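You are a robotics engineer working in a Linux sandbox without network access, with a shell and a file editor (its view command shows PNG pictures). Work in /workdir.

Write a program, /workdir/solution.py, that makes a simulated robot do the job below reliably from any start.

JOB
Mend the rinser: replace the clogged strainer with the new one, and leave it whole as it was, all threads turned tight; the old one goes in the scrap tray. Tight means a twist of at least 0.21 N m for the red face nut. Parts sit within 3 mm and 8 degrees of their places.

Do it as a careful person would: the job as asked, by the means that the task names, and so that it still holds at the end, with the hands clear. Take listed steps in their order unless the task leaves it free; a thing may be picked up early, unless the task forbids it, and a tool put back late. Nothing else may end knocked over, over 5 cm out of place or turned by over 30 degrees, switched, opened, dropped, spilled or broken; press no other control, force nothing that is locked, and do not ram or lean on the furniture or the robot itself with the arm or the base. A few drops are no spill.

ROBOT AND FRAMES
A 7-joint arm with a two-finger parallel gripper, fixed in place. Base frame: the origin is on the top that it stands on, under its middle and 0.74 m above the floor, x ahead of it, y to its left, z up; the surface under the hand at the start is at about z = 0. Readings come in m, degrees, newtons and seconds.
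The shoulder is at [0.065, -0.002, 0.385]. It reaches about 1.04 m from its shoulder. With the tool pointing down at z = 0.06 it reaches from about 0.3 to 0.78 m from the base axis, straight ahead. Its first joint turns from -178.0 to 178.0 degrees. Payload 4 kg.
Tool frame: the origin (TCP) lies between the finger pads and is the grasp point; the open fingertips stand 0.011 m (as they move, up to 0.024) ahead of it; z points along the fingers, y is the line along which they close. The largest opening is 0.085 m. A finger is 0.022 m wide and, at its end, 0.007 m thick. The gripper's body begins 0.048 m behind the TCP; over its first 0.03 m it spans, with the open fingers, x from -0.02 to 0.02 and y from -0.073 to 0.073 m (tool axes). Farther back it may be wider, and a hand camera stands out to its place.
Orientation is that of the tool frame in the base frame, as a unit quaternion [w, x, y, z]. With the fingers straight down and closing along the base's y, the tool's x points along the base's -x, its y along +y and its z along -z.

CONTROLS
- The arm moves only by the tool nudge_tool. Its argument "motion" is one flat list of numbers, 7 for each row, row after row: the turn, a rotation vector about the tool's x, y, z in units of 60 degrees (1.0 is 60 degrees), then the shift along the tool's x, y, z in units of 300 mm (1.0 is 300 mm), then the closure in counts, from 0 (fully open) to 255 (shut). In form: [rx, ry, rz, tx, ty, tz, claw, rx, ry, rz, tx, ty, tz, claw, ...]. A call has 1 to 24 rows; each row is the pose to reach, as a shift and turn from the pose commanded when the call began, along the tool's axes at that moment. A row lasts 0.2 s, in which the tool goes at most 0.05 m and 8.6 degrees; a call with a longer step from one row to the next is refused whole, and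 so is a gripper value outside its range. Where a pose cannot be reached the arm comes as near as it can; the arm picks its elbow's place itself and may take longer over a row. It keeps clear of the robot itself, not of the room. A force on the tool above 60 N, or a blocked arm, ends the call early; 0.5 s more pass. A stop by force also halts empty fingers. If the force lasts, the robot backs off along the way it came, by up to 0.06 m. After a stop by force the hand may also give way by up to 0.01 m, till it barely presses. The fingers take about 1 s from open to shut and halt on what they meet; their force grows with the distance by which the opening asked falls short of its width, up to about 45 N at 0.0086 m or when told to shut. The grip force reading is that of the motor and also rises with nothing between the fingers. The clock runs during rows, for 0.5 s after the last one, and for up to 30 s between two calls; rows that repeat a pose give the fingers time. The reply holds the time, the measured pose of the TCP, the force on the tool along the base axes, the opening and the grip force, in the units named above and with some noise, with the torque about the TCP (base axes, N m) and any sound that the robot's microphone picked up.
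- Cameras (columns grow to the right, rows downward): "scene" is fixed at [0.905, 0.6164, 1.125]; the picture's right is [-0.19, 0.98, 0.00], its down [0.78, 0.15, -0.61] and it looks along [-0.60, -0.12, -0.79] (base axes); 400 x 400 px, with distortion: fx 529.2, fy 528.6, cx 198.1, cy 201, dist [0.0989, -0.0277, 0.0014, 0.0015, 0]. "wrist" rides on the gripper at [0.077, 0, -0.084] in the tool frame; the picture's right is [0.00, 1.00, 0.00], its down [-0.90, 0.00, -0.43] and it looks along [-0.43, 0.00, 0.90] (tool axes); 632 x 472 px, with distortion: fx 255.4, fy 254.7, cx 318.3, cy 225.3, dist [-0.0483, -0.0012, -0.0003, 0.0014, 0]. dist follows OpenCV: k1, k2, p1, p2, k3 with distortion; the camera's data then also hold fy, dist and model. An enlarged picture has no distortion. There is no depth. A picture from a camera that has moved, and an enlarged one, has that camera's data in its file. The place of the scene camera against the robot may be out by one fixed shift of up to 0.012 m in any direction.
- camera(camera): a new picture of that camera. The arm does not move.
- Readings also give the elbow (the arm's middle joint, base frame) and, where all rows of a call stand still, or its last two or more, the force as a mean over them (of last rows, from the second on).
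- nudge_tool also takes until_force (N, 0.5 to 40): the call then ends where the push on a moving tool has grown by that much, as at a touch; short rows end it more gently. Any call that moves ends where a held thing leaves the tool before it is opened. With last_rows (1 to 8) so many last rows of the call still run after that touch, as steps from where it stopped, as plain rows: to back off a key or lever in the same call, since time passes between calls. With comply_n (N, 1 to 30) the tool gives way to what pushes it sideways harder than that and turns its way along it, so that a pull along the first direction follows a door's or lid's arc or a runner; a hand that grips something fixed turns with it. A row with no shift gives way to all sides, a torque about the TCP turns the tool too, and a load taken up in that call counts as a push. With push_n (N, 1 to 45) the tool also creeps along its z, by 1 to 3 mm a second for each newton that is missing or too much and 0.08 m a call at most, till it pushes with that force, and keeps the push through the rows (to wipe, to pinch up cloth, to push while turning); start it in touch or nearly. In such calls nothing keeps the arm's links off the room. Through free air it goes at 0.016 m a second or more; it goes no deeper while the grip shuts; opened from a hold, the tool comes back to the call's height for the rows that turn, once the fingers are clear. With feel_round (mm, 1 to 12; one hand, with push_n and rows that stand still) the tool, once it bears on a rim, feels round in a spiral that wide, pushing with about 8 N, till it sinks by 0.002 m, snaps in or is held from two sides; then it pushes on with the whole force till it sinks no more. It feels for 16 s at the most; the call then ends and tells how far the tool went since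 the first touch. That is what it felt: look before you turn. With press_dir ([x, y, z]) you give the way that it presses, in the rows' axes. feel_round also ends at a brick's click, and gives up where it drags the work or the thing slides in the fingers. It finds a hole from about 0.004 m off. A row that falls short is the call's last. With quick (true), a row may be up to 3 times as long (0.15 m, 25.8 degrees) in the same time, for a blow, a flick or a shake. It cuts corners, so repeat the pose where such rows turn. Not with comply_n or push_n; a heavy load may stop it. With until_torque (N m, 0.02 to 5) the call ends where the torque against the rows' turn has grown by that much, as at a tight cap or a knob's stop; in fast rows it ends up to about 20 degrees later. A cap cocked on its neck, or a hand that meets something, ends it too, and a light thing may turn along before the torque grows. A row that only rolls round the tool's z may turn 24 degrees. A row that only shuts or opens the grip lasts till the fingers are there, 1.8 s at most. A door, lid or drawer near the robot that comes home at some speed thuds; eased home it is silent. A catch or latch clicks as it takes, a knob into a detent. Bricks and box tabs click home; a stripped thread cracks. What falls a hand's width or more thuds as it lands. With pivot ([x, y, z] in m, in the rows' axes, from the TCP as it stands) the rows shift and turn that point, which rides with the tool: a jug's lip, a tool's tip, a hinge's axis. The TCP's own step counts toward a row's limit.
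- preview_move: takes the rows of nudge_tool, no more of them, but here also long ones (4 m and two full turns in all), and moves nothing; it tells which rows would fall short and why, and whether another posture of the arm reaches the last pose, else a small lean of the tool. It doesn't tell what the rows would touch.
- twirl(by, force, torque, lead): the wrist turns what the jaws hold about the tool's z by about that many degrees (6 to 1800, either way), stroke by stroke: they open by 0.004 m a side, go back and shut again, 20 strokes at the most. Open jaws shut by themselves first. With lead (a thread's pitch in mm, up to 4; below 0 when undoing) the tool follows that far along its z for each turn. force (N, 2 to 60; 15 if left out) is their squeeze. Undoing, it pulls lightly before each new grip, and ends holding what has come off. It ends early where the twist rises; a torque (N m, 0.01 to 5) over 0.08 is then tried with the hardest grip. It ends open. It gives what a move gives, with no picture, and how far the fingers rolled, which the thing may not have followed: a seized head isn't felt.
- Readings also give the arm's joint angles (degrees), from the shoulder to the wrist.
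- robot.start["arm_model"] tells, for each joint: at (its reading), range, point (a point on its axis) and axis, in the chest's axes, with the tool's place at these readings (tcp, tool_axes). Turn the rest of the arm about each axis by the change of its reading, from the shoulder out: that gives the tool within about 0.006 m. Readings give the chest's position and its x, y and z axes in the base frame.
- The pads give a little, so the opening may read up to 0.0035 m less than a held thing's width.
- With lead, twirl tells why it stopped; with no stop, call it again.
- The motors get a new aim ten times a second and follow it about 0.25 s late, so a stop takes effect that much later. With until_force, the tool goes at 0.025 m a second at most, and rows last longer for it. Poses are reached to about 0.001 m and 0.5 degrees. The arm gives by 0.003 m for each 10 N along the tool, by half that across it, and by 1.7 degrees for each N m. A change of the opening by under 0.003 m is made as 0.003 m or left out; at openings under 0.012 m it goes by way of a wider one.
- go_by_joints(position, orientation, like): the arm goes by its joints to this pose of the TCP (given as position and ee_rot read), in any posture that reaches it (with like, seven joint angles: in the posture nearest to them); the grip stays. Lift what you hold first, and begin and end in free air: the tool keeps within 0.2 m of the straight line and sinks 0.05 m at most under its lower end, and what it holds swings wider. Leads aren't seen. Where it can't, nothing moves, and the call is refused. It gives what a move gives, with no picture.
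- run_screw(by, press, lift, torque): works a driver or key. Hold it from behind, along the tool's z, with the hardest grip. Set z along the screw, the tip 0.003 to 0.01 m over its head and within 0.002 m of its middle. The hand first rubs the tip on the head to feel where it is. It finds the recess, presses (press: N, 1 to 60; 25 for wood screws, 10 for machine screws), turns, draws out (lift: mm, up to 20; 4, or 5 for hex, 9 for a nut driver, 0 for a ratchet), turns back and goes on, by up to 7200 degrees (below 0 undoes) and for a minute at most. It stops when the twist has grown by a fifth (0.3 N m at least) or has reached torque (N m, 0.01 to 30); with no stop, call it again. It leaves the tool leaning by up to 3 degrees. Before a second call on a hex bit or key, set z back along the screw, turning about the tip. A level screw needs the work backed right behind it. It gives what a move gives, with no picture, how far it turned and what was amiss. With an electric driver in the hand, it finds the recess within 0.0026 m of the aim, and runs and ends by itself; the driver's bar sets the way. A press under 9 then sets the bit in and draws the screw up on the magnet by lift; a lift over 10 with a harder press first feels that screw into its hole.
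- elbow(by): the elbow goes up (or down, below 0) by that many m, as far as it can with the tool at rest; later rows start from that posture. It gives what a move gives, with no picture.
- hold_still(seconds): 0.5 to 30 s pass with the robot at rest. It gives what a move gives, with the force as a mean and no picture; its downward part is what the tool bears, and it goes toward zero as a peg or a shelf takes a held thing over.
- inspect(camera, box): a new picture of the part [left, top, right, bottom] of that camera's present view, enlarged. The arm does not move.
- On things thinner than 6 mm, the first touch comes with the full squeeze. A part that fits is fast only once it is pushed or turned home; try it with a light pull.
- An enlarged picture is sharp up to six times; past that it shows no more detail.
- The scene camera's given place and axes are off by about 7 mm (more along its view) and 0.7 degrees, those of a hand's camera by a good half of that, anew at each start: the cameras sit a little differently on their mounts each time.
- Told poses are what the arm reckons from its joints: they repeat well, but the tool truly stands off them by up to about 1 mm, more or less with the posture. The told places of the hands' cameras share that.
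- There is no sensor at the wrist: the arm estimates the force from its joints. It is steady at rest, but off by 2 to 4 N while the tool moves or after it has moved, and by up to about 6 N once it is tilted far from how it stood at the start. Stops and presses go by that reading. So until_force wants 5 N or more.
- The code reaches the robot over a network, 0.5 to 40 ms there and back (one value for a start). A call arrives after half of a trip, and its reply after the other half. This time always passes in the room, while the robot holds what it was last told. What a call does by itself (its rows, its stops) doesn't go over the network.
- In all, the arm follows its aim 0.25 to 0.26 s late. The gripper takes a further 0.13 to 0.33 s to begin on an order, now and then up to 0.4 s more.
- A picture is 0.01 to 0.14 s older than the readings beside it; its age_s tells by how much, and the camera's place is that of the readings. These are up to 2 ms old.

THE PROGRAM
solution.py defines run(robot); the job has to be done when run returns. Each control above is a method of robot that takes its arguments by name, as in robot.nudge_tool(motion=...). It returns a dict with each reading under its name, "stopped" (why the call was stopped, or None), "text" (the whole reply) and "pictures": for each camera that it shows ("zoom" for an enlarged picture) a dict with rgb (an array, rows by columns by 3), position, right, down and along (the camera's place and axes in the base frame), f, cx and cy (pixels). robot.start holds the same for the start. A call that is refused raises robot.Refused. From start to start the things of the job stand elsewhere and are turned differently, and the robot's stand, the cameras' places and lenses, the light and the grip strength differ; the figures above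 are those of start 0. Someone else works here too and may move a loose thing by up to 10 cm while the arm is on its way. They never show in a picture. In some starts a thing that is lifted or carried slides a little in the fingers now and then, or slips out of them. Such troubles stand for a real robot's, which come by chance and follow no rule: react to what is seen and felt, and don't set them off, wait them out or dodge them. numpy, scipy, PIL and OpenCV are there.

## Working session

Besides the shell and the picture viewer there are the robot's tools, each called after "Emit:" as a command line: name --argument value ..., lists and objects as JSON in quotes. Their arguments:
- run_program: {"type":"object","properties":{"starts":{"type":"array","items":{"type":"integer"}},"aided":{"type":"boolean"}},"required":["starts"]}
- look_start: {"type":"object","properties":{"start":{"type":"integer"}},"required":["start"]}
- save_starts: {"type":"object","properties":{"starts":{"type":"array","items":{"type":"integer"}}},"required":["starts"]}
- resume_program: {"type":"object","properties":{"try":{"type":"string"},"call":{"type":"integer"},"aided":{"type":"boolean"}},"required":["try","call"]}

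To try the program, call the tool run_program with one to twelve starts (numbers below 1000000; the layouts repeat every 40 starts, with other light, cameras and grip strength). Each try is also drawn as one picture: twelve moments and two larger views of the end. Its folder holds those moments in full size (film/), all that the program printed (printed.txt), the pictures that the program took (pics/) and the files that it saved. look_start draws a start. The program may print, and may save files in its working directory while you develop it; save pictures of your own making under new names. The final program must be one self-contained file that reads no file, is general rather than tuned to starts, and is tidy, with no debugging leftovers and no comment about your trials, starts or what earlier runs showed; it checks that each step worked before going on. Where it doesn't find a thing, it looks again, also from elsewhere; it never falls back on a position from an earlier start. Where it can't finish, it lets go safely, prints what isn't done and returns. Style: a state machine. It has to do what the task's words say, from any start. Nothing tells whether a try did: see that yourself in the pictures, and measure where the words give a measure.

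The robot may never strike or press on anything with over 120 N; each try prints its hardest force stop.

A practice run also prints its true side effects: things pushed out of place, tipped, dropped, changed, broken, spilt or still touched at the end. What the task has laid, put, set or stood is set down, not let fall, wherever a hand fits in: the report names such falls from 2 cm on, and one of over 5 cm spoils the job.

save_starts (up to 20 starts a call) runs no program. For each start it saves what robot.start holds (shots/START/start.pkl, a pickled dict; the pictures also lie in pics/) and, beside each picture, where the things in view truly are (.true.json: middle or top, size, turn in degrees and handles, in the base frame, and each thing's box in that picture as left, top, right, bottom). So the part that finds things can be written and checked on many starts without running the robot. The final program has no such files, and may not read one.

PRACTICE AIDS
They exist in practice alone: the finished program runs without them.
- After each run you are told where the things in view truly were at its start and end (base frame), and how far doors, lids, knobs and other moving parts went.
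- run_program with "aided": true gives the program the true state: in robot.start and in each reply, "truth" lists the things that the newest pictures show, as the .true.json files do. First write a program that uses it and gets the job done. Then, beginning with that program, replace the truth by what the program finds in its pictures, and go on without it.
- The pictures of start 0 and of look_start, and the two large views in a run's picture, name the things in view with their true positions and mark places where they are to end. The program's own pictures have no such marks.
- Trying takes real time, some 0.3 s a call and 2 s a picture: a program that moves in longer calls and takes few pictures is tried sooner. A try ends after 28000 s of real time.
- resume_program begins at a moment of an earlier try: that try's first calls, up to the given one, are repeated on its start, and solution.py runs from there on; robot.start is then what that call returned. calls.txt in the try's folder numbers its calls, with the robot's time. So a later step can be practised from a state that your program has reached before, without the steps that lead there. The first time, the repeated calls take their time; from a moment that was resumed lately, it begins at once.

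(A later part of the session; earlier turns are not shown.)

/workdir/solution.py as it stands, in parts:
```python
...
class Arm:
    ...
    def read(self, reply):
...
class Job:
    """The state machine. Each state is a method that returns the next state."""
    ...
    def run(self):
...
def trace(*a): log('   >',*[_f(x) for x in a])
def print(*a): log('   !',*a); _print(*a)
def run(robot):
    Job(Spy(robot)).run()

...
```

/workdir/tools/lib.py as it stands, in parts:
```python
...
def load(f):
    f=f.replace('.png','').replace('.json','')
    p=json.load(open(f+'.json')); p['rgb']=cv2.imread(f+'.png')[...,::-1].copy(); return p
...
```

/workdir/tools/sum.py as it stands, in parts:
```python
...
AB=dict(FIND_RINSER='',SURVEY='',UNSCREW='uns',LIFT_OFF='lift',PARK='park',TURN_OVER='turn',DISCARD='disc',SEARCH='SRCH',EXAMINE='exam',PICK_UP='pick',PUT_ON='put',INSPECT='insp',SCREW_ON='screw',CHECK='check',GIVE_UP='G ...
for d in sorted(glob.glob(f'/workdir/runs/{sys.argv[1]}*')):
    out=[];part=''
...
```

Emit:
run_program --starts '[18,2,0,9,16,25,31,37]' --aided true

```text
start 18: the program ran to its end; ended at 119 s after 106 calls; force stops 0; side effects: none; picture: runs/034_start18/film.png
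truly, at the start (base frame, m): new strainer middle [0.844, 0.284, 0.007], turned 73.0 degrees; blue bumper ring middle [0.65, 0.29, 0.116], turned 0.0 degrees; white spray face middle [0.65, 0.29, 0.129], turned 0.0 degrees; red face nut middle [0.65, 0.29, 0.144], turned 0.0 degrees; scrap tray top [0.37, 0.28, 0.004], turned 0.0 degrees; scrap tray middle [0.37, 0.28, 0.013], turned 0.0 degrees
truly, at the end (base frame, m): new strainer middle [0.534, 0.233, 0.007], turned 124.0 degrees; blue bumper ring middle [0.65, 0.29, 0.116], turned 0.0 degrees; white spray face middle [0.65, 0.29, 0.129], turned 0.0 degrees; red face nut middle [0.65, 0.29, 0.144], turned 0.0 degrees; scrap tray top [0.37, 0.28, 0.004], turned 0.0 degrees; scrap tray middle [0.37, 0.28, 0.013], turned 0.0 degrees; leaflet middle [0.667, 0.478, 0.133], turned -10.0 degrees
not done: fit the new strainer

start 2: the program ran to its end; ended at 112 s after 98 calls; force stops 0; side effects: none; picture: runs/034_start2/film.png
truly, at the start (base frame, m): new strainer middle [0.007, -0.457, 0.007], turned -23.0 degrees; blue bumper ring middle [0.113, -0.523, 0.116], turned 135.0 degrees; white spray face middle [0.113, -0.523, 0.129], turned 135.0 degrees; red face nut middle [0.113, -0.523, 0.144], turned 135.0 degrees; scrap tray top [0.318, -0.714, 0.004], turned 135.0 degrees
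truly, at the end (base frame, m): new strainer middle [0.1, -0.394, 0.007], turned 50.0 degrees; blue bumper ring middle [0.113, -0.523, 0.116], turned 135.0 degrees; white spray face middle [0.113, -0.523, 0.129], turned 135.0 degrees; red face nut middle [0.113, -0.523, 0.144], turned 135.0 degrees; scrap tray top [0.318, -0.714, 0.004], turned 135.0 degrees; leaflet middle [0.029, -0.7, 0.133], turned 141.0 degrees; scrap tray middle [0.318, -0.714, 0.013], turned 135.0 degrees
not done: fit the new strainer

start 0: the program ran to its end; ended at 122 s after 106 calls; force stops 0; side effects: none; picture: runs/034_start0/film.png
truly, at the start (base frame, m): new strainer middle [0.27, 0.727, 0.007], turned 36.0 degrees; blue bumper ring middle [0.254, 0.594, 0.116], turned 45.0 degrees; white spray face middle [0.254, 0.594, 0.129], turned 45.0 degrees; red face nut middle [0.254, 0.594, 0.144], turned 45.0 degrees; scrap tray top [0.064, 0.389, 0.004], turned 45.0 degrees; scrap tray middle [0.064, 0.389, 0.013], turned 45.0 degrees
truly, at the end (base frame, m): new strainer middle [0.215, 0.472, 0.007], turned 49.0 degrees; blue bumper ring middle [0.254, 0.594, 0.116], turned 45.0 degrees; white spray face middle [0.254, 0.594, 0.129], turned 45.0 degrees; red face nut middle [0.254, 0.594, 0.144], turned 45.0 degrees; scrap tray top [0.064, 0.389, 0.004], turned 45.0 degrees; scrap tray middle [0.064, 0.389, 0.013], turned 45.0 degrees; leaflet middle [0.06, 0.714, 0.133], turned 47.0 degrees
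not done: fit the new strainer

start 9: the program ran to its end; ended at 98 s after 90 calls; force stops 0; side effects: none; picture: runs/034_start9/film.png
truly, at the start (base frame, m): new strainer middle [0.55, 0.159, 0.007], turned 59.0 degrees; blue bumper ring middle [0.523, 0.042, 0.116], turned -135.0 degrees; white spray face middle [0.523, 0.042, 0.129], turned -135.0 degrees; red face nut middle [0.523, 0.042, 0.144], turned -135.0 degrees; scrap tray top [0.714, 0.247, 0.004], turned -135.0 degrees; leaflet middle [0.605, -0.144, 0.133], turned -146.0 degrees
truly, at the end (base frame, m): new strainer middle [0.604, 0.141, 0.007], turned 48.0 degrees; blue bumper ring middle [0.523, 0.042, 0.116], turned -135.0 degrees; white spray face middle [0.523, 0.042, 0.129], turned -135.0 degrees; red face nut middle [0.523, 0.042, 0.144], turned -135.0 degrees; scrap tray top [0.714, 0.247, 0.004], turned -135.0 degrees; scrap tray middle [0.714, 0.247, 0.013], turned -135.0 degrees; leaflet middle [0.605, -0.144, 0.133], turned -146.0 degrees
not done: fit the new strainer

start 16: the program ran to its end; ended at 125 s after 104 calls; force stops 0; side effects: none; picture: runs/034_start16/film.png
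truly, at the start (base frame, m): new strainer middle [0.441, 0.229, 0.007], turned 46.0 degrees; blue bumper ring middle [0.5, 0.29, 0.116], turned 0.0 degrees; white spray face middle [0.5, 0.29, 0.129], turned 0.0 degrees; red face nut middle [0.5, 0.29, 0.144], turned 0.0 degrees; scrap tray top [0.22, 0.28, 0.004], turned 0.0 degrees
truly, at the end (base frame, m): new strainer middle [0.37, 0.282, 0.007], turned -48.0 degrees; blue bumper ring middle [0.5, 0.29, 0.116], turned 0.0 degrees; white spray face middle [0.5, 0.29, 0.129], turned 0.0 degrees; red face nut middle [0.5, 0.29, 0.144], turned 0.0 degrees; scrap tray top [0.22, 0.28, 0.004], turned 0.0 degrees; scrap tray middle [0.22, 0.28, 0.013], turned 0.0 degrees; leaflet middle [0.594, 0.501, 0.133], turned -8.0 degrees
not done: fit the new strainer

start 25: the program ran to its end; ended at 133 s after 113 calls; force stops 0; side effects: none; picture: runs/034_start25/film.png
truly, at the start (base frame, m): new strainer middle [0.71, 0.334, 0.007], turned -153.0 degrees; blue bumper ring middle [0.55, 0.34, 0.116], turned 0.0 degrees; white spray face middle [0.55, 0.34, 0.129], turned 0.0 degrees; red face nut middle [0.55, 0.34, 0.144], turned 0.0 degrees; scrap tray top [0.27, 0.33, 0.004], turned 0.0 degrees
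truly, at the end (base frame, m): new strainer middle [0.443, 0.266, 0.007], turned -175.0 degrees; blue bumper ring middle [0.55, 0.34, 0.116], turned 0.0 degrees; white spray face middle [0.55, 0.34, 0.129], turned 0.0 degrees; red face nut middle [0.55, 0.34, 0.144], turned 0.0 degrees; scrap tray top [0.27, 0.33, 0.004], turned 0.0 degrees; scrap tray middle [0.27, 0.33, 0.013], turned 0.0 degrees; leaflet middle [0.508, 0.549, 0.133], turned -1.0 degrees
not done: fit the new strainer

start 31: the program ran to its end; ended at 125 s after 107 calls; force stops 0; side effects: none; picture: runs/034_start31/film.png
truly, at the start (base frame, m): new strainer middle [0.329, 0.794, 0.007], turned -78.0 degrees; blue bumper ring middle [0.219, 0.629, 0.116], turned 45.0 degrees; white spray face middle [0.219, 0.629, 0.129], turned 45.0 degrees; red face nut middle [0.219, 0.629, 0.144], turned 45.0 degrees; scrap tray top [0.028, 0.424, 0.004], turned 45.0 degrees; scrap tray middle [0.028, 0.424, 0.013], turned 45.0 degrees; leaflet middle [0.022, 0.727, 0.133], turned 49.0 degrees
truly, at the end (base frame, m): new strainer middle [0.187, 0.503, 0.007], turned -43.0 degrees; blue bumper ring middle [0.219, 0.629, 0.116], turned 45.0 degrees; white spray face middle [0.219, 0.629, 0.129], turned 45.0 degrees; red face nut middle [0.219, 0.629, 0.144], turned 45.0 degrees; scrap tray top [0.028, 0.424, 0.004], turned 45.0 degrees; scrap tray middle [0.028, 0.424, 0.013], turned 45.0 degrees; leaflet middle [0.022, 0.727, 0.133], turned 49.0 degrees
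not done: fit the new strainer

start 37: the program ran to its end; ended at 98 s after 92 calls; force stops 0; side effects: none; picture: runs/034_start37/film.png
truly, at the start (base frame, m): new strainer middle [0.248, 0.571, 0.007], turned -135.0 degrees; blue bumper ring middle [0.29, 0.45, 0.116], turned -90.0 degrees; white spray face middle [0.29, 0.45, 0.129], turned -90.0 degrees; red face nut middle [0.29, 0.45, 0.144], turned -90.0 degrees; scrap tray top [0.28, 0.73, 0.004], turned -90.0 degrees
truly, at the end (base frame, m): new strainer middle [0.231, 0.334, 0.007], turned -113.0 degrees; blue bumper ring middle [0.29, 0.45, 0.116], turned -90.0 degrees; white spray face middle [0.29, 0.45, 0.129], turned -90.0 degrees; red face nut middle [0.29, 0.45, 0.144], turned -90.0 degrees; scrap tray top [0.28, 0.73, 0.004], turned -90.0 degrees; leaflet middle [0.48, 0.519, 0.133], turned -93.0 degrees; scrap tray middle [0.28, 0.73, 0.013], turned -90.0 degrees
not done: fit the new strainer
```

```bash
cd /workdir && for d in runs/034_*; do echo $d $(grep '   !' $d/log.txt | cut -c5-90 | tr '\n' ';'); done
```

```text
runs/034_start0 found State.SURVEY [0.2565 0.5971 0. ]; leaflet 0.12808100927254099 [-0.263 0.1811]; views 8 knocks 0; not done: fit the new strainer;
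runs/034_start16 found State.SURVEY [0.4979 0.2892 0. ]; leaflet 0.12602057507291842 [-0.1587 0.2875]; views 9 knocks 0; not done: fit the new strainer;
runs/034_start18 found State.SURVEY [0.6494 0.2882 0. ]; leaflet 0.09167717905536482 [-0.2471 0.2063]; views 8 knocks 0; not done: fit the new strainer;
runs/034_start2 found State.SURVEY [ 0.115 -0.5237 0. ]; leaflet 0.09351554555629943 [-0.2612 0.1781]; views 8 knocks 0; not done: fit the new strainer;
runs/034_start25 found State.SURVEY [0.5558 0.34 0. ]; leaflet 0.11133871526476163 [-0.2815 0.169 ]; views 9 knocks 0; not done: fit the new strainer;
runs/034_start31 found State.SURVEY [0.2186 0.6359 0. ]; leaflet 0.11496041988754277 [-0.2941 0.1681]; views 8 knocks 0; not done: fit the new strainer;
runs/034_start37 found State.SURVEY [0.2947 0.452 0. ]; leaflet 0.08994690995935722 [-0.3001 0.1493]; views 7 knocks 0; not done: fit the new strainer;
runs/034_start9 found State.SURVEY [0.5242 0.038 0. ]; leaflet 0.10220979461938279 [-0.1998 0.2611]; views 9 knocks 0; not done: fit the new strainer;
```

```bash
cd /workdir && cat > final.sh <<'EOF'
#!/bin/bash
# final.sh : clean build without traces
cd /workdir; { cat src/[a-y]_*.py | grep -v '^ *trace(' ; printf '\n\ndef run(robot):\n    Job(robot).run()\n'; } > solution.py
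python3 -m pyflakes solution.py; python3 -m py_compile solution.py; awk 'length>120{print FILENAME": "FNR" too long"}' solution.py; grep -n 'trace\|truth\|Spy\|open(' solution.py; wc -l solution.py
EOF
chmod +x final.sh && ./final.sh; python3 -m pycodestyle --max-line-length=120 solution.py 2>&1 | head
python3 - <<'EOF'
import ast,re
s=open('/workdir/solution.py').read(); t=ast.parse(s)
names=[n.name for n in ast.walk(t) if isinstance(n,(ast.FunctionDef,ast.ClassDef))]
names+= [x.id for n in t.body if isinstance(n,ast.Assign) for x in ast.walk(n.targets[0]) if isinstance(x,ast.Name)]
for n in names:
    if len(re.findall(r'\b'+n+r'\b',s))<2 and n.upper() not in s: print('unused',n)
EOF
```

```text
1524 solution.py
python3.13: No module named pycodestyle
python3.13: No module named pyflakes
```

```bash
cd /workdir && sed -i 's/python3 -m pyflakes solution.py; /python3 tools\/lint.py; /' final.sh && cat > tools/lint.py <<'EOF'
import ast,re,builtins,symtable
s=open('/workdir/solution.py').read(); t=ast.parse(s)
loads={n.id for n in ast.walk(t) if isinstance(n,ast.Name) and isinstance(n.ctx,ast.Load)}
attrs={n.attr for n in ast.walk(t) if isinstance(n,ast.Attribute) and isinstance(n.ctx,ast.Load)}
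top=symtable.symtable(s,'s','exec'); G={x.get_name() for x in top.get_symbols() if x.is_assigned() or x.is_imported()}
for g in sorted(G):
    if g not in loads and g!='run': print('unused global',g)
def walk(tb):
    for x in tb.get_symbols():
        if x.is_global() and x.is_referenced() and x.get_name() not in G and not hasattr(builtins,x.get_name()): print('undefined',x.get_name(),tb.get_name())
    for c in tb.get_children(): walk(c)
walk(top)
for f in ast.walk(t):
    if isinstance(f,ast.FunctionDef):
        L={n.id for n in ast.walk(f) if isinstance(n,ast.Name) and isinstance(n.ctx,ast.Load)}
        S={n.id for n in ast.walk(f) if isinstance(n,ast.Name) and isinstance(n.ctx,ast.Store)}|{a.arg for a in f.args.args}
        for x in S-L-{'_','self'}: print('unused local',f.name,x)
        if f.name not in attrs|loads and not f.name.startswith('__') and f.name.upper() not in attrs and f.name!='run': print('unused def',f.name)
for n in ast.walk(t):
    if isinstance(n,ast.Attribute) and isinstance(n.ctx,ast.Store) and n.attr not in attrs: print('unused attr',n.attr)
EOF
./final.sh; grep -n '#' solution.py | grep -v -- '-----' | cut -c1-130 | wc -l; grep -n 'wanted\|unseen' solution.py | head -3
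```

```text
unused local __init__ part
unused attr force
1524 solution.py
27
280:        wanted = view.shows(points[outmost], 2)
282:            wanted &= outmost >= len(points) // len(part.outline)
285:            wanted &= (face @ AROUND.T).max(axis=0) < (points @ AROUND.T).max(axis=0) - 0.0015 * self.scale
```

```bash
cd /workdir && sed -i '/self.force = np.array(reply\["wrist_force"\], float)/d' src/d_arm.py && ./final.sh && cp solution.py /tmp/final_v1.py
```

```text
unused local __init__ part
1523 solution.py
```

Emit:
run_program --starts '[120,121,122,123,124,125,126,127,128,129,130,131]'

```text
start 120: the program ran to its end; ended at 469 s after 288 calls; force stops 0; side effects: none; picture: runs/035_start120/film.png
truly, at the start (base frame, m): new strainer middle [0.27, 0.727, 0.007], turned 36.0 degrees; blue bumper ring middle [0.254, 0.594, 0.116], turned 45.0 degrees; white spray face middle [0.254, 0.594, 0.129], turned 45.0 degrees; red face nut middle [0.254, 0.594, 0.144], turned 45.0 degrees; scrap tray top [0.064, 0.389, 0.004], turned 45.0 degrees; scrap tray middle [0.064, 0.389, 0.013], turned 45.0 degrees; leaflet middle [0.06, 0.714, 0.133], turned 47.0 degrees
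truly, at the end (base frame, m): blue bumper ring middle [0.255, 0.594, 0.115], turned 45.0 degrees; white spray face middle [0.255, 0.594, 0.129], turned 45.0 degrees; red face nut middle [0.254, 0.594, 0.144], turned -14.0 degrees; clogged strainer middle [0.064, 0.387, 0.011], turned 77.0 degrees; scrap tray top [0.064, 0.389, 0.004], turned 45.0 degrees; scrap tray middle [0.064, 0.389, 0.013], turned 45.0 degrees; leaflet middle [0.06, 0.714, 0.133], turned 47.0 degrees; brass thumb nut middle [-0.194, 0.167, 0.009], turned 45.0 degrees; brass thumb nut middle [-0.244, 0.209, 0.009], turned 45.0 degrees
the rinser is mended

start 121: the program ran to its end; ended at 446 s after 270 calls; force stops 0; side effects: none; picture: runs/035_start121/film.png
truly, at the start (base frame, m): new strainer middle [0.3, 0.753, 0.007], turned -69.0 degrees; blue bumper ring middle [0.184, 0.665, 0.116], turned 45.0 degrees; white spray face middle [0.184, 0.665, 0.129], turned 45.0 degrees; red face nut middle [0.184, 0.665, 0.144], turned 45.0 degrees; scrap tray top [-0.007, 0.46, 0.004], turned 45.0 degrees
truly, at the end (base frame, m): blue bumper ring middle [0.183, 0.665, 0.115], turned 45.0 degrees; white spray face middle [0.184, 0.665, 0.129], turned 45.0 degrees; red face nut middle [0.184, 0.665, 0.144], turned 67.0 degrees; clogged strainer middle [-0.008, 0.459, 0.011], turned 64.0 degrees; scrap tray top [-0.007, 0.46, 0.004], turned 45.0 degrees; scrap tray middle [-0.007, 0.46, 0.013], turned 45.0 degrees; brass thumb nut middle [-0.214, 0.196, 0.009], turned 45.0 degrees; brass thumb nut middle [-0.264, 0.238, 0.009], turned 45.0 degrees; brass thumb nut middle [-0.315, 0.279, 0.009], turned 45.0 degrees
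the rinser is mended

start 122: the program ran to its end; ended at 437 s after 277 calls; force stops 0; side effects: none; picture: runs/035_start122/film.png
truly, at the start (base frame, m): new strainer middle [0.007, -0.457, 0.007], turned -23.0 degrees; blue bumper ring middle [0.113, -0.523, 0.116], turned 135.0 degrees; white spray face middle [0.113, -0.523, 0.129], turned 135.0 degrees; red face nut middle [0.113, -0.523, 0.144], turned 135.0 degrees; scrap tray top [0.318, -0.714, 0.004], turned 135.0 degrees
truly, at the end (base frame, m): blue bumper ring middle [0.113, -0.523, 0.115], turned 134.0 degrees; white spray face middle [0.113, -0.523, 0.129], turned 135.0 degrees; red face nut middle [0.113, -0.523, 0.144], turned 77.0 degrees; clogged strainer middle [0.319, -0.712, 0.011], turned 120.0 degrees; scrap tray top [0.319, -0.714, 0.004], turned 135.0 degrees; scrap tray middle [0.319, -0.714, 0.013], turned 135.0 degrees; leaflet middle [0.029, -0.7, 0.133], turned 141.0 degrees
the rinser is mended

start 123: the program ran to its end; ended at 467 s after 289 calls; force stops 0; side effects: none; picture: runs/035_start123/film.png
truly, at the start (base frame, m): new strainer middle [0.184, 0.506, 0.007], turned 52.0 degrees; blue bumper ring middle [0.254, 0.665, 0.116], turned 45.0 degrees; white spray face middle [0.254, 0.665, 0.129], turned 45.0 degrees; red face nut middle [0.254, 0.665, 0.144], turned 45.0 degrees; scrap tray top [0.064, 0.46, 0.004], turned 45.0 degrees
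truly, at the end (base frame, m): blue bumper ring middle [0.254, 0.665, 0.115], turned 44.0 degrees; white spray face middle [0.254, 0.665, 0.129], turned 44.0 degrees; red face nut middle [0.254, 0.665, 0.144], turned -57.0 degrees; clogged strainer middle [0.066, 0.457, 0.011], turned 76.0 degrees; scrap tray top [0.064, 0.46, 0.004], turned 45.0 degrees; scrap tray middle [0.064, 0.46, 0.013], turned 45.0 degrees; brass thumb nut middle [-0.144, 0.196, 0.009], turned 45.0 degrees; brass thumb nut middle [-0.194, 0.238, 0.009], turned 45.0 degrees; brass thumb nut middle [-0.244, 0.279, 0.009], turned 45.0 degrees
the rinser is mended

start 124: the program ran to its end; ended at 420 s after 264 calls; force stops 0; side effects: none; picture: runs/035_start124/film.png
truly, at the start (base frame, m): new strainer middle [0.267, 0.555, 0.007], turned 61.0 degrees; blue bumper ring middle [0.34, 0.4, 0.116], turned -90.0 degrees; white spray face middle [0.34, 0.4, 0.129], turned -90.0 degrees; red face nut middle [0.34, 0.4, 0.144], turned -90.0 degrees; scrap tray top [0.33, 0.68, 0.004], turned -90.0 degrees; leaflet middle [0.502, 0.471, 0.133], turned -90.0 degrees
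truly, at the end (base frame, m): blue bumper ring middle [0.339, 0.4, 0.115], turned -105.0 degrees; white spray face middle [0.339, 0.4, 0.129], turned -105.0 degrees; red face nut middle [0.34, 0.4, 0.144], turned 126.0 degrees; clogged strainer middle [0.33, 0.679, 0.011], turned -121.0 degrees; scrap tray top [0.33, 0.681, 0.004], turned -90.0 degrees; scrap tray middle [0.33, 0.681, 0.013], turned -90.0 degrees; leaflet middle [0.502, 0.471, 0.133], turned -90.0 degrees
the rinser is mended

start 125: the program ran to its end; ended at 437 s after 267 calls; force stops 0; side effects: none; picture: runs/035_start125/film.png
truly, at the start (base frame, m): new strainer middle [0.183, 0.705, 0.007], turned 158.0 degrees; blue bumper ring middle [0.219, 0.629, 0.116], turned 45.0 degrees; white spray face middle [0.219, 0.629, 0.129], turned 45.0 degrees; red face nut middle [0.219, 0.629, 0.144], turned 45.0 degrees; scrap tray top [0.028, 0.424, 0.004], turned 45.0 degrees; scrap tray middle [0.028, 0.424, 0.013], turned 45.0 degrees; leaflet middle [0.077, 0.797, 0.133], turned 47.0 degrees
truly, at the end (base frame, m): blue bumper ring middle [0.219, 0.63, 0.115], turned 45.0 degrees; white spray face middle [0.219, 0.629, 0.129], turned 45.0 degrees; red face nut middle [0.219, 0.629, 0.144], turned -12.0 degrees; clogged strainer middle [0.03, 0.423, 0.011], turned 79.0 degrees; scrap tray top [0.028, 0.424, 0.004], turned 45.0 degrees; scrap tray middle [0.028, 0.424, 0.013], turned 45.0 degrees; brass thumb nut middle [-0.179, 0.16, 0.009], turned 45.0 degrees; brass thumb nut middle [-0.229, 0.202, 0.009], turned 45.0 degrees; brass thumb nut middle [-0.279, 0.244, 0.009], turned 45.0 degrees; leaflet middle [0.077, 0.797, 0.133], turned 47.0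 degrees
the rinser is mended

start 126: the program ran to its end; ended at 428 s after 265 calls; force stops 0; side effects: none; picture: runs/035_start126/film.png
truly, at the start (base frame, m): new strainer middle [0.703, 0.232, 0.007], turned 1.0 degrees; blue bumper ring middle [0.55, 0.34, 0.116], turned 0.0 degrees; white spray face middle [0.55, 0.34, 0.129], turned 0.0 degrees; red face nut middle [0.55, 0.34, 0.144], turned 0.0 degrees; scrap tray top [0.27, 0.33, 0.004], turned 0.0 degrees; leaflet middle [0.424, 0.539, 0.133], turned -3.0 degrees; scrap tray middle [0.27, 0.33, 0.013], turned 0.0 degrees
truly, at the end (base frame, m): blue bumper ring middle [0.55, 0.34, 0.115], turned 1.0 degrees; white spray face middle [0.55, 0.34, 0.129], turned 1.0 degrees; red face nut middle [0.55, 0.34, 0.144], turned 24.0 degrees; clogged strainer middle [0.269, 0.33, 0.011], turned 23.0 degrees; scrap tray top [0.27, 0.33, 0.004], turned 0.0 degrees; scrap tray middle [0.27, 0.33, 0.013], turned 0.0 degrees; leaflet middle [0.424, 0.539, 0.133], turned -3.0 degrees; brass thumb nut middle [-0.063, 0.29, 0.009], turned 0.0 degrees; brass thumb nut middle [-0.069, 0.355, 0.009], turned 0.0 degrees; brass thumb nut middle [-0.075, 0.42, 0.009], turned 0.0 degrees
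the rinser is mended

start 127: the program ran to its end; ended at 437 s after 270 calls; force stops 0; side effects: none; picture: runs/035_start127/film.png
truly, at the start (base frame, m): new strainer middle [0.386, 0.709, 0.007], turned 89.0 degrees; blue bumper ring middle [0.254, 0.594, 0.116], turned 45.0 degrees; white spray face middle [0.254, 0.594, 0.129], turned 45.0 degrees; red face nut middle [0.254, 0.594, 0.144], turned 45.0 degrees; scrap tray top [0.064, 0.389, 0.004], turned 45.0 degrees; scrap tray middle [0.064, 0.389, 0.013], turned 45.0 degrees; leaflet middle [0.148, 0.771, 0.133], turned 45.0 degrees
truly, at the end (base frame, m): blue bumper ring middle [0.255, 0.595, 0.115], turned 44.0 degrees; white spray face middle [0.254, 0.594, 0.129], turned 44.0 degrees; red face nut middle [0.254, 0.594, 0.144], turned 74.0 degrees; clogged strainer middle [0.066, 0.385, 0.011], turned 77.0 degrees; scrap tray top [0.064, 0.389, 0.004], turned 45.0 degrees; scrap tray middle [0.064, 0.389, 0.013], turned 45.0 degrees; brass thumb nut middle [-0.194, 0.167, 0.009], turned 45.0 degrees; brass thumb nut middle [-0.244, 0.209, 0.009], turned 45.0 degrees
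the rinser is mended

start 128: the program ran to its end; ended at 433 s after 268 calls; force stops 0; side effects: none; picture: runs/035_start128/film.png
truly, at the start (base frame, m): new strainer middle [0.3, 0.703, 0.007], turned -45.0 degrees; blue bumper ring middle [0.219, 0.629, 0.116], turned 45.0 degrees; white spray face middle [0.219, 0.629, 0.129], turned 45.0 degrees; red face nut middle [0.219, 0.629, 0.144], turned 45.0 degrees; scrap tray top [0.028, 0.424, 0.004], turned 45.0 degrees
truly, at the end (base frame, m): blue bumper ring middle [0.219, 0.63, 0.115], turned 42.0 degrees; white spray face middle [0.219, 0.629, 0.129], turned 44.0 degrees; red face nut middle [0.219, 0.629, 0.144], turned 77.0 degrees; clogged strainer middle [0.027, 0.425, 0.011], turned 67.0 degrees; scrap tray top [0.028, 0.424, 0.004], turned 45.0 degrees; scrap tray middle [0.028, 0.424, 0.013], turned 45.0 degrees; leaflet middle [-0.023, 0.705, 0.133], turned 45.0 degrees; brass thumb nut middle [-0.179, 0.16, 0.009], turned 45.0 degrees; brass thumb nut middle [-0.229, 0.202, 0.009], turned 45.0 degrees; brass thumb nut middle [-0.279, 0.244, 0.009], turned 45.0 degrees
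the rinser is mended

start 129: the program ran to its end; ended at 417 s after 272 calls; force stops 0; side effects: none; picture: runs/035_start129/film.png
truly, at the start (base frame, m): new strainer middle [0.55, 0.159, 0.007], turned 59.0 degrees; blue bumper ring middle [0.523, 0.042, 0.116], turned -135.0 degrees; white spray face middle [0.523, 0.042, 0.129], turned -135.0 degrees; red face nut middle [0.523, 0.042, 0.144], turned -135.0 degrees; scrap tray top [0.714, 0.247, 0.004], turned -135.0 degrees
truly, at the end (base frame, m): blue bumper ring middle [0.523, 0.042, 0.115], turned -139.0 degrees; white spray face middle [0.523, 0.042, 0.129], turned -137.0 degrees; red face nut middle [0.523, 0.042, 0.144], turned 103.0 degrees; clogged strainer middle [0.713, 0.249, 0.011], turned -149.0 degrees; scrap tray top [0.714, 0.247, 0.004], turned -135.0 degrees; scrap tray middle [0.714, 0.247, 0.013], turned -135.0 degrees; leaflet middle [0.605, -0.144, 0.133], turned -146.0 degrees
the rinser is mended

start 130: the program ran to its end; ended at 452 s after 274 calls; force stops 0; side effects: none; picture: runs/035_start130/film.png
truly, at the start (base frame, m): new strainer middle [0.726, 0.121, 0.007], turned -17.0 degrees; blue bumper ring middle [0.6, 0.34, 0.116], turned 0.0 degrees; white spray face middle [0.6, 0.34, 0.129], turned 0.0 degrees; red face nut middle [0.6, 0.34, 0.144], turned 0.0 degrees; scrap tray top [0.32, 0.33, 0.004], turned 0.0 degrees
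truly, at the end (base frame, m): blue bumper ring middle [0.6, 0.34, 0.115], turned -1.0 degrees; white spray face middle [0.601, 0.34, 0.129], turned -1.0 degrees; red face nut middle [0.6, 0.34, 0.144], turned 26.0 degrees; clogged strainer middle [0.318, 0.329, 0.011], turned 20.0 degrees; scrap tray top [0.32, 0.33, 0.004], turned 0.0 degrees; scrap tray middle [0.32, 0.33, 0.013], turned 0.0 degrees; leaflet middle [0.567, 0.501, 0.133], turned 2.0 degrees; brass thumb nut middle [-0.013, 0.29, 0.009], turned 0.0 degrees; brass thumb nut middle [-0.019, 0.355, 0.009], turned 0.0 degrees; brass thumb nut middle [-0.025, 0.42, 0.009], turned 0.0 degrees
the rinser is mended

start 131: the program ran to its end; ended at 447 s after 269 calls; force stops 0; side effects: none; picture: runs/035_start131/film.png
truly, at the start (base frame, m): new strainer middle [0.378, 0.609, 0.007], turned -118.0 degrees; blue bumper ring middle [0.254, 0.594, 0.116], turned 45.0 degrees; white spray face middle [0.254, 0.594, 0.129], turned 45.0 degrees; red face nut middle [0.254, 0.594, 0.144], turned 45.0 degrees; scrap tray top [0.064, 0.389, 0.004], turned 45.0 degrees
truly, at the end (base frame, m): blue bumper ring middle [0.254, 0.593, 0.115], turned 42.0 degrees; white spray face middle [0.254, 0.594, 0.129], turned 47.0 degrees; red face nut middle [0.254, 0.594, 0.144], turned 80.0 degrees; clogged strainer middle [0.062, 0.388, 0.011], turned 78.0 degrees; scrap tray top [0.064, 0.389, 0.004], turned 45.0 degrees; scrap tray middle [0.064, 0.389, 0.013], turned 45.0 degrees; leaflet middle [0.122, 0.704, 0.133], turned 45.0 degrees; brass thumb nut middle [-0.194, 0.167, 0.009], turned 45.0 degrees; brass thumb nut middle [-0.244, 0.209, 0.009], turned 45.0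 degrees
the rinser is mended
```

View /workdir/runs/035_start124/film.png

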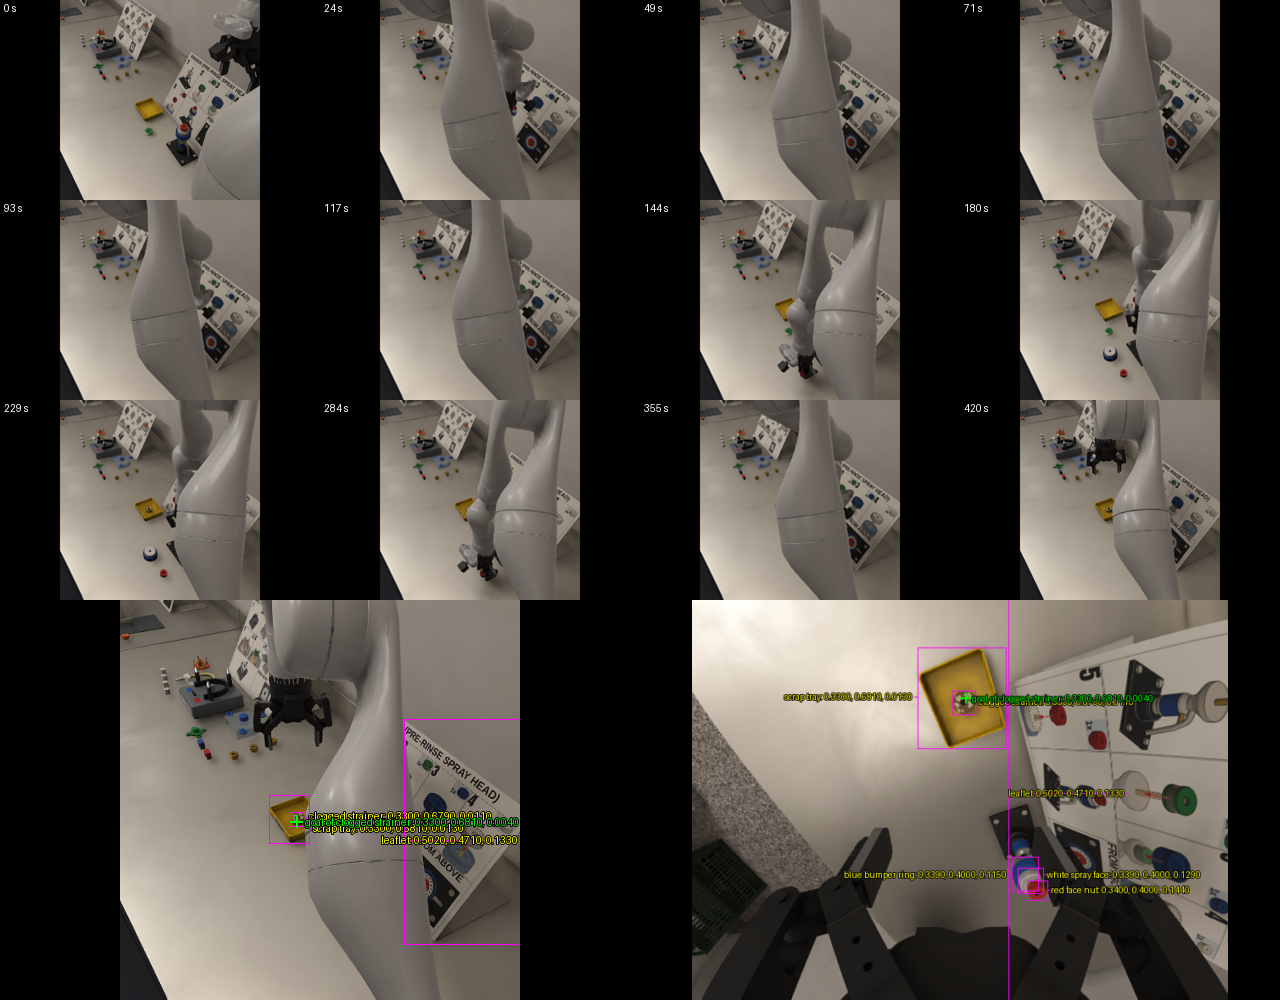

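```bash
cd /workdir; ls runs/035_start124 runs/035_start124/pics | head -30; tail -5 runs/035_start124/calls.txt | cut -c1-200; cat tools/mont.py | head -20
```

```text
runs/035_start124:
calls.txt
film
film.png
pics
printed.txt
solution.py

runs/035_start124/pics:
000_scene.json
000_scene.png
000_wrist.json
000_wrist.png
003_wrist.json
003_wrist.png
006_wrist.json
006_wrist.png
007_zoom.json
007_zoom.png
011_wrist.json
011_wrist.png
012_zoom.json
012_zoom.png
015_wrist.json
015_wrist.png
016_zoom.json
016_zoom.png
020_wrist.json
020_wrist.png
021_zoom.json
260 415.6 s nudge_tool
261 415.7 s inspect
262 415.8 s preview_move
263 419.6 s nudge_tool
264 419.6 s camera
import sys, cv2, numpy as np
out=sys.argv[1]; cols=int(sys.argv[2]); sc=float(sys.argv[3]); fs=sys.argv[4:]
ims=[cv2.imread(f) for f in fs]
h=max(i.shape[0] for i in ims); w=max(i.shape[1] for i in ims)
t=[]
for f,i in zip(fs,ims):
    c=np.zeros((h,w,3),np.uint8); c[:i.shape[0],:i.shape[1]]=i
    c=cv2.resize(c,None,fx=sc,fy=sc,interpolation=cv2.INTER_AREA if sc<1 else cv2.INTER_CUBIC)
    p=f.split('/'); lab=(p[1][:14]+' ' if len(p)>2 else '')+p[-1][:-4]
    cv2.putText(c,lab,(4,14),0,0.45,(0,0,0),3);cv2.putText(c,lab,(4,14),0,0.45,(0,255,255),1); t.append(c)
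while len(t)%cols: t.append(np.zeros_like(t[0]))
cv2.imwrite(out,np.vstack([np.hstack(t[i:i+cols]) for i in range(0,len(t),cols)]))
```

```bash
cd /workdir && cat > tools/proof.py <<'EOF'
# proof.py RUNPREFIX OUT : per run, the head after the new strainer went on, and at the last check
import sys,glob,json,cv2,numpy as np
tiles=[]
for d in sorted(glob.glob(f'/workdir/runs/{sys.argv[1]}*')):
    Z=sorted(glob.glob(d+'/pics/*_zoom.png'),key=lambda p:int(p.split('/')[-1].split('_')[0])); J=[json.load(open(z[:-3]+'json')) for z in Z]
    last=J[-1]; head=[z for z,j in zip(Z,J) if abs(j['f']/last['f']-1)<.12 and abs(j['position'][2]-last['position'][2])<.01]
    def green(z):
        i=cv2.imread(z).astype(float)[100:-100,180:-180]; return ((i[...,1]>1.3*i[...,2])&(i[...,1]>1.15*i[...,0])).mean()
    g=[z for z in head if green(z)>.05]
    for z in (g[-1] if g else head[0],Z[-1]):
        i=cv2.imread(z); h,w=i.shape[:2]; i=cv2.resize(i[:,(w-h)//2:(w+h)//2],(200,200),interpolation=cv2.INTER_AREA)
        cv2.putText(i,d.split('start')[-1]+' '+z.split('/')[-1][:3],(3,14),0,.45,(0,255,255),1); tiles.append(i)
while len(tiles)%6: tiles.append(np.zeros_like(tiles[0]))
cv2.imwrite(sys.argv[2],np.vstack([np.hstack(tiles[i:i+6]) for i in range(0,len(tiles),6)]))
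EOF
python3 tools/proof.py 035 /tmp/proof035.png
```

```text
(no output)
```

View /tmp/proof035.png

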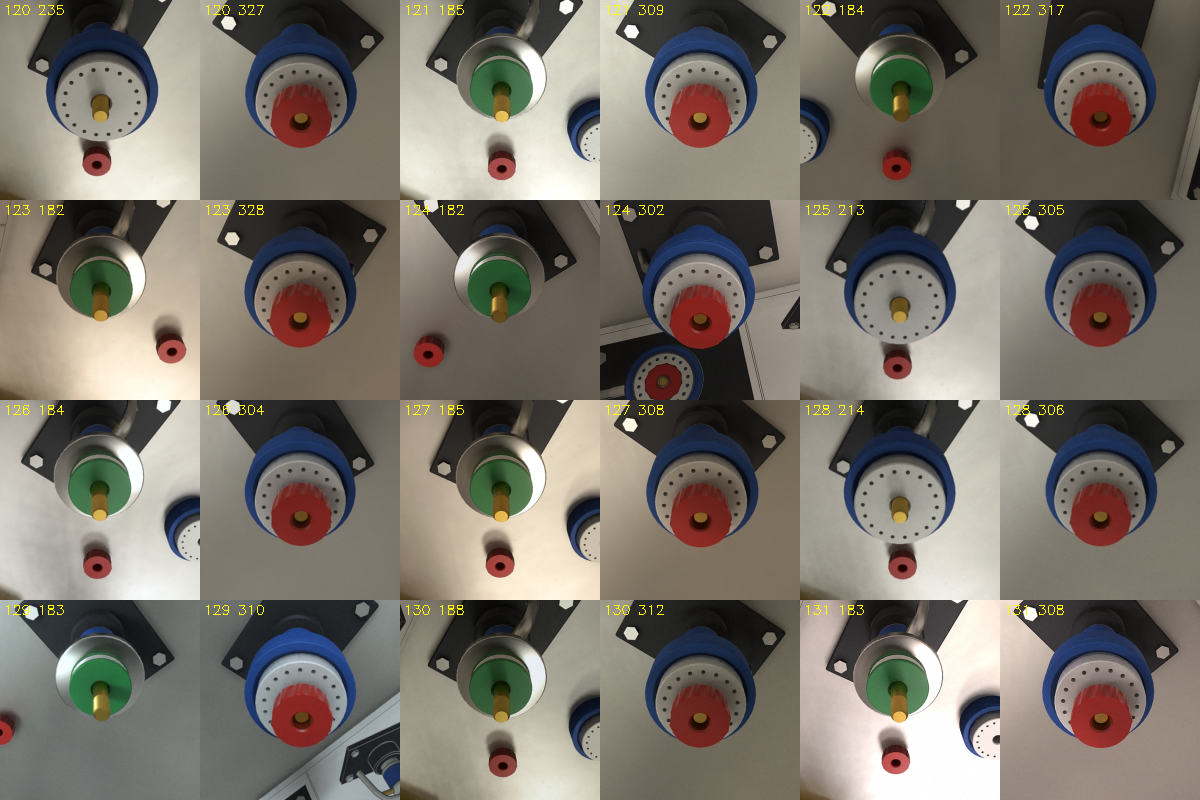

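```bash
cd /workdir && python3 - <<'EOF'
s=open('tools/proof.py').read()
s=s.replace("    g=[z for z in head if green(z)>.05]\n","    g=sorted(head,key=green)\n")
open('tools/proof.py','w').write(s)
EOF
python3 tools/proof.py '035_start12[058]' /tmp/proof035.png
```

```text
(no output)
```

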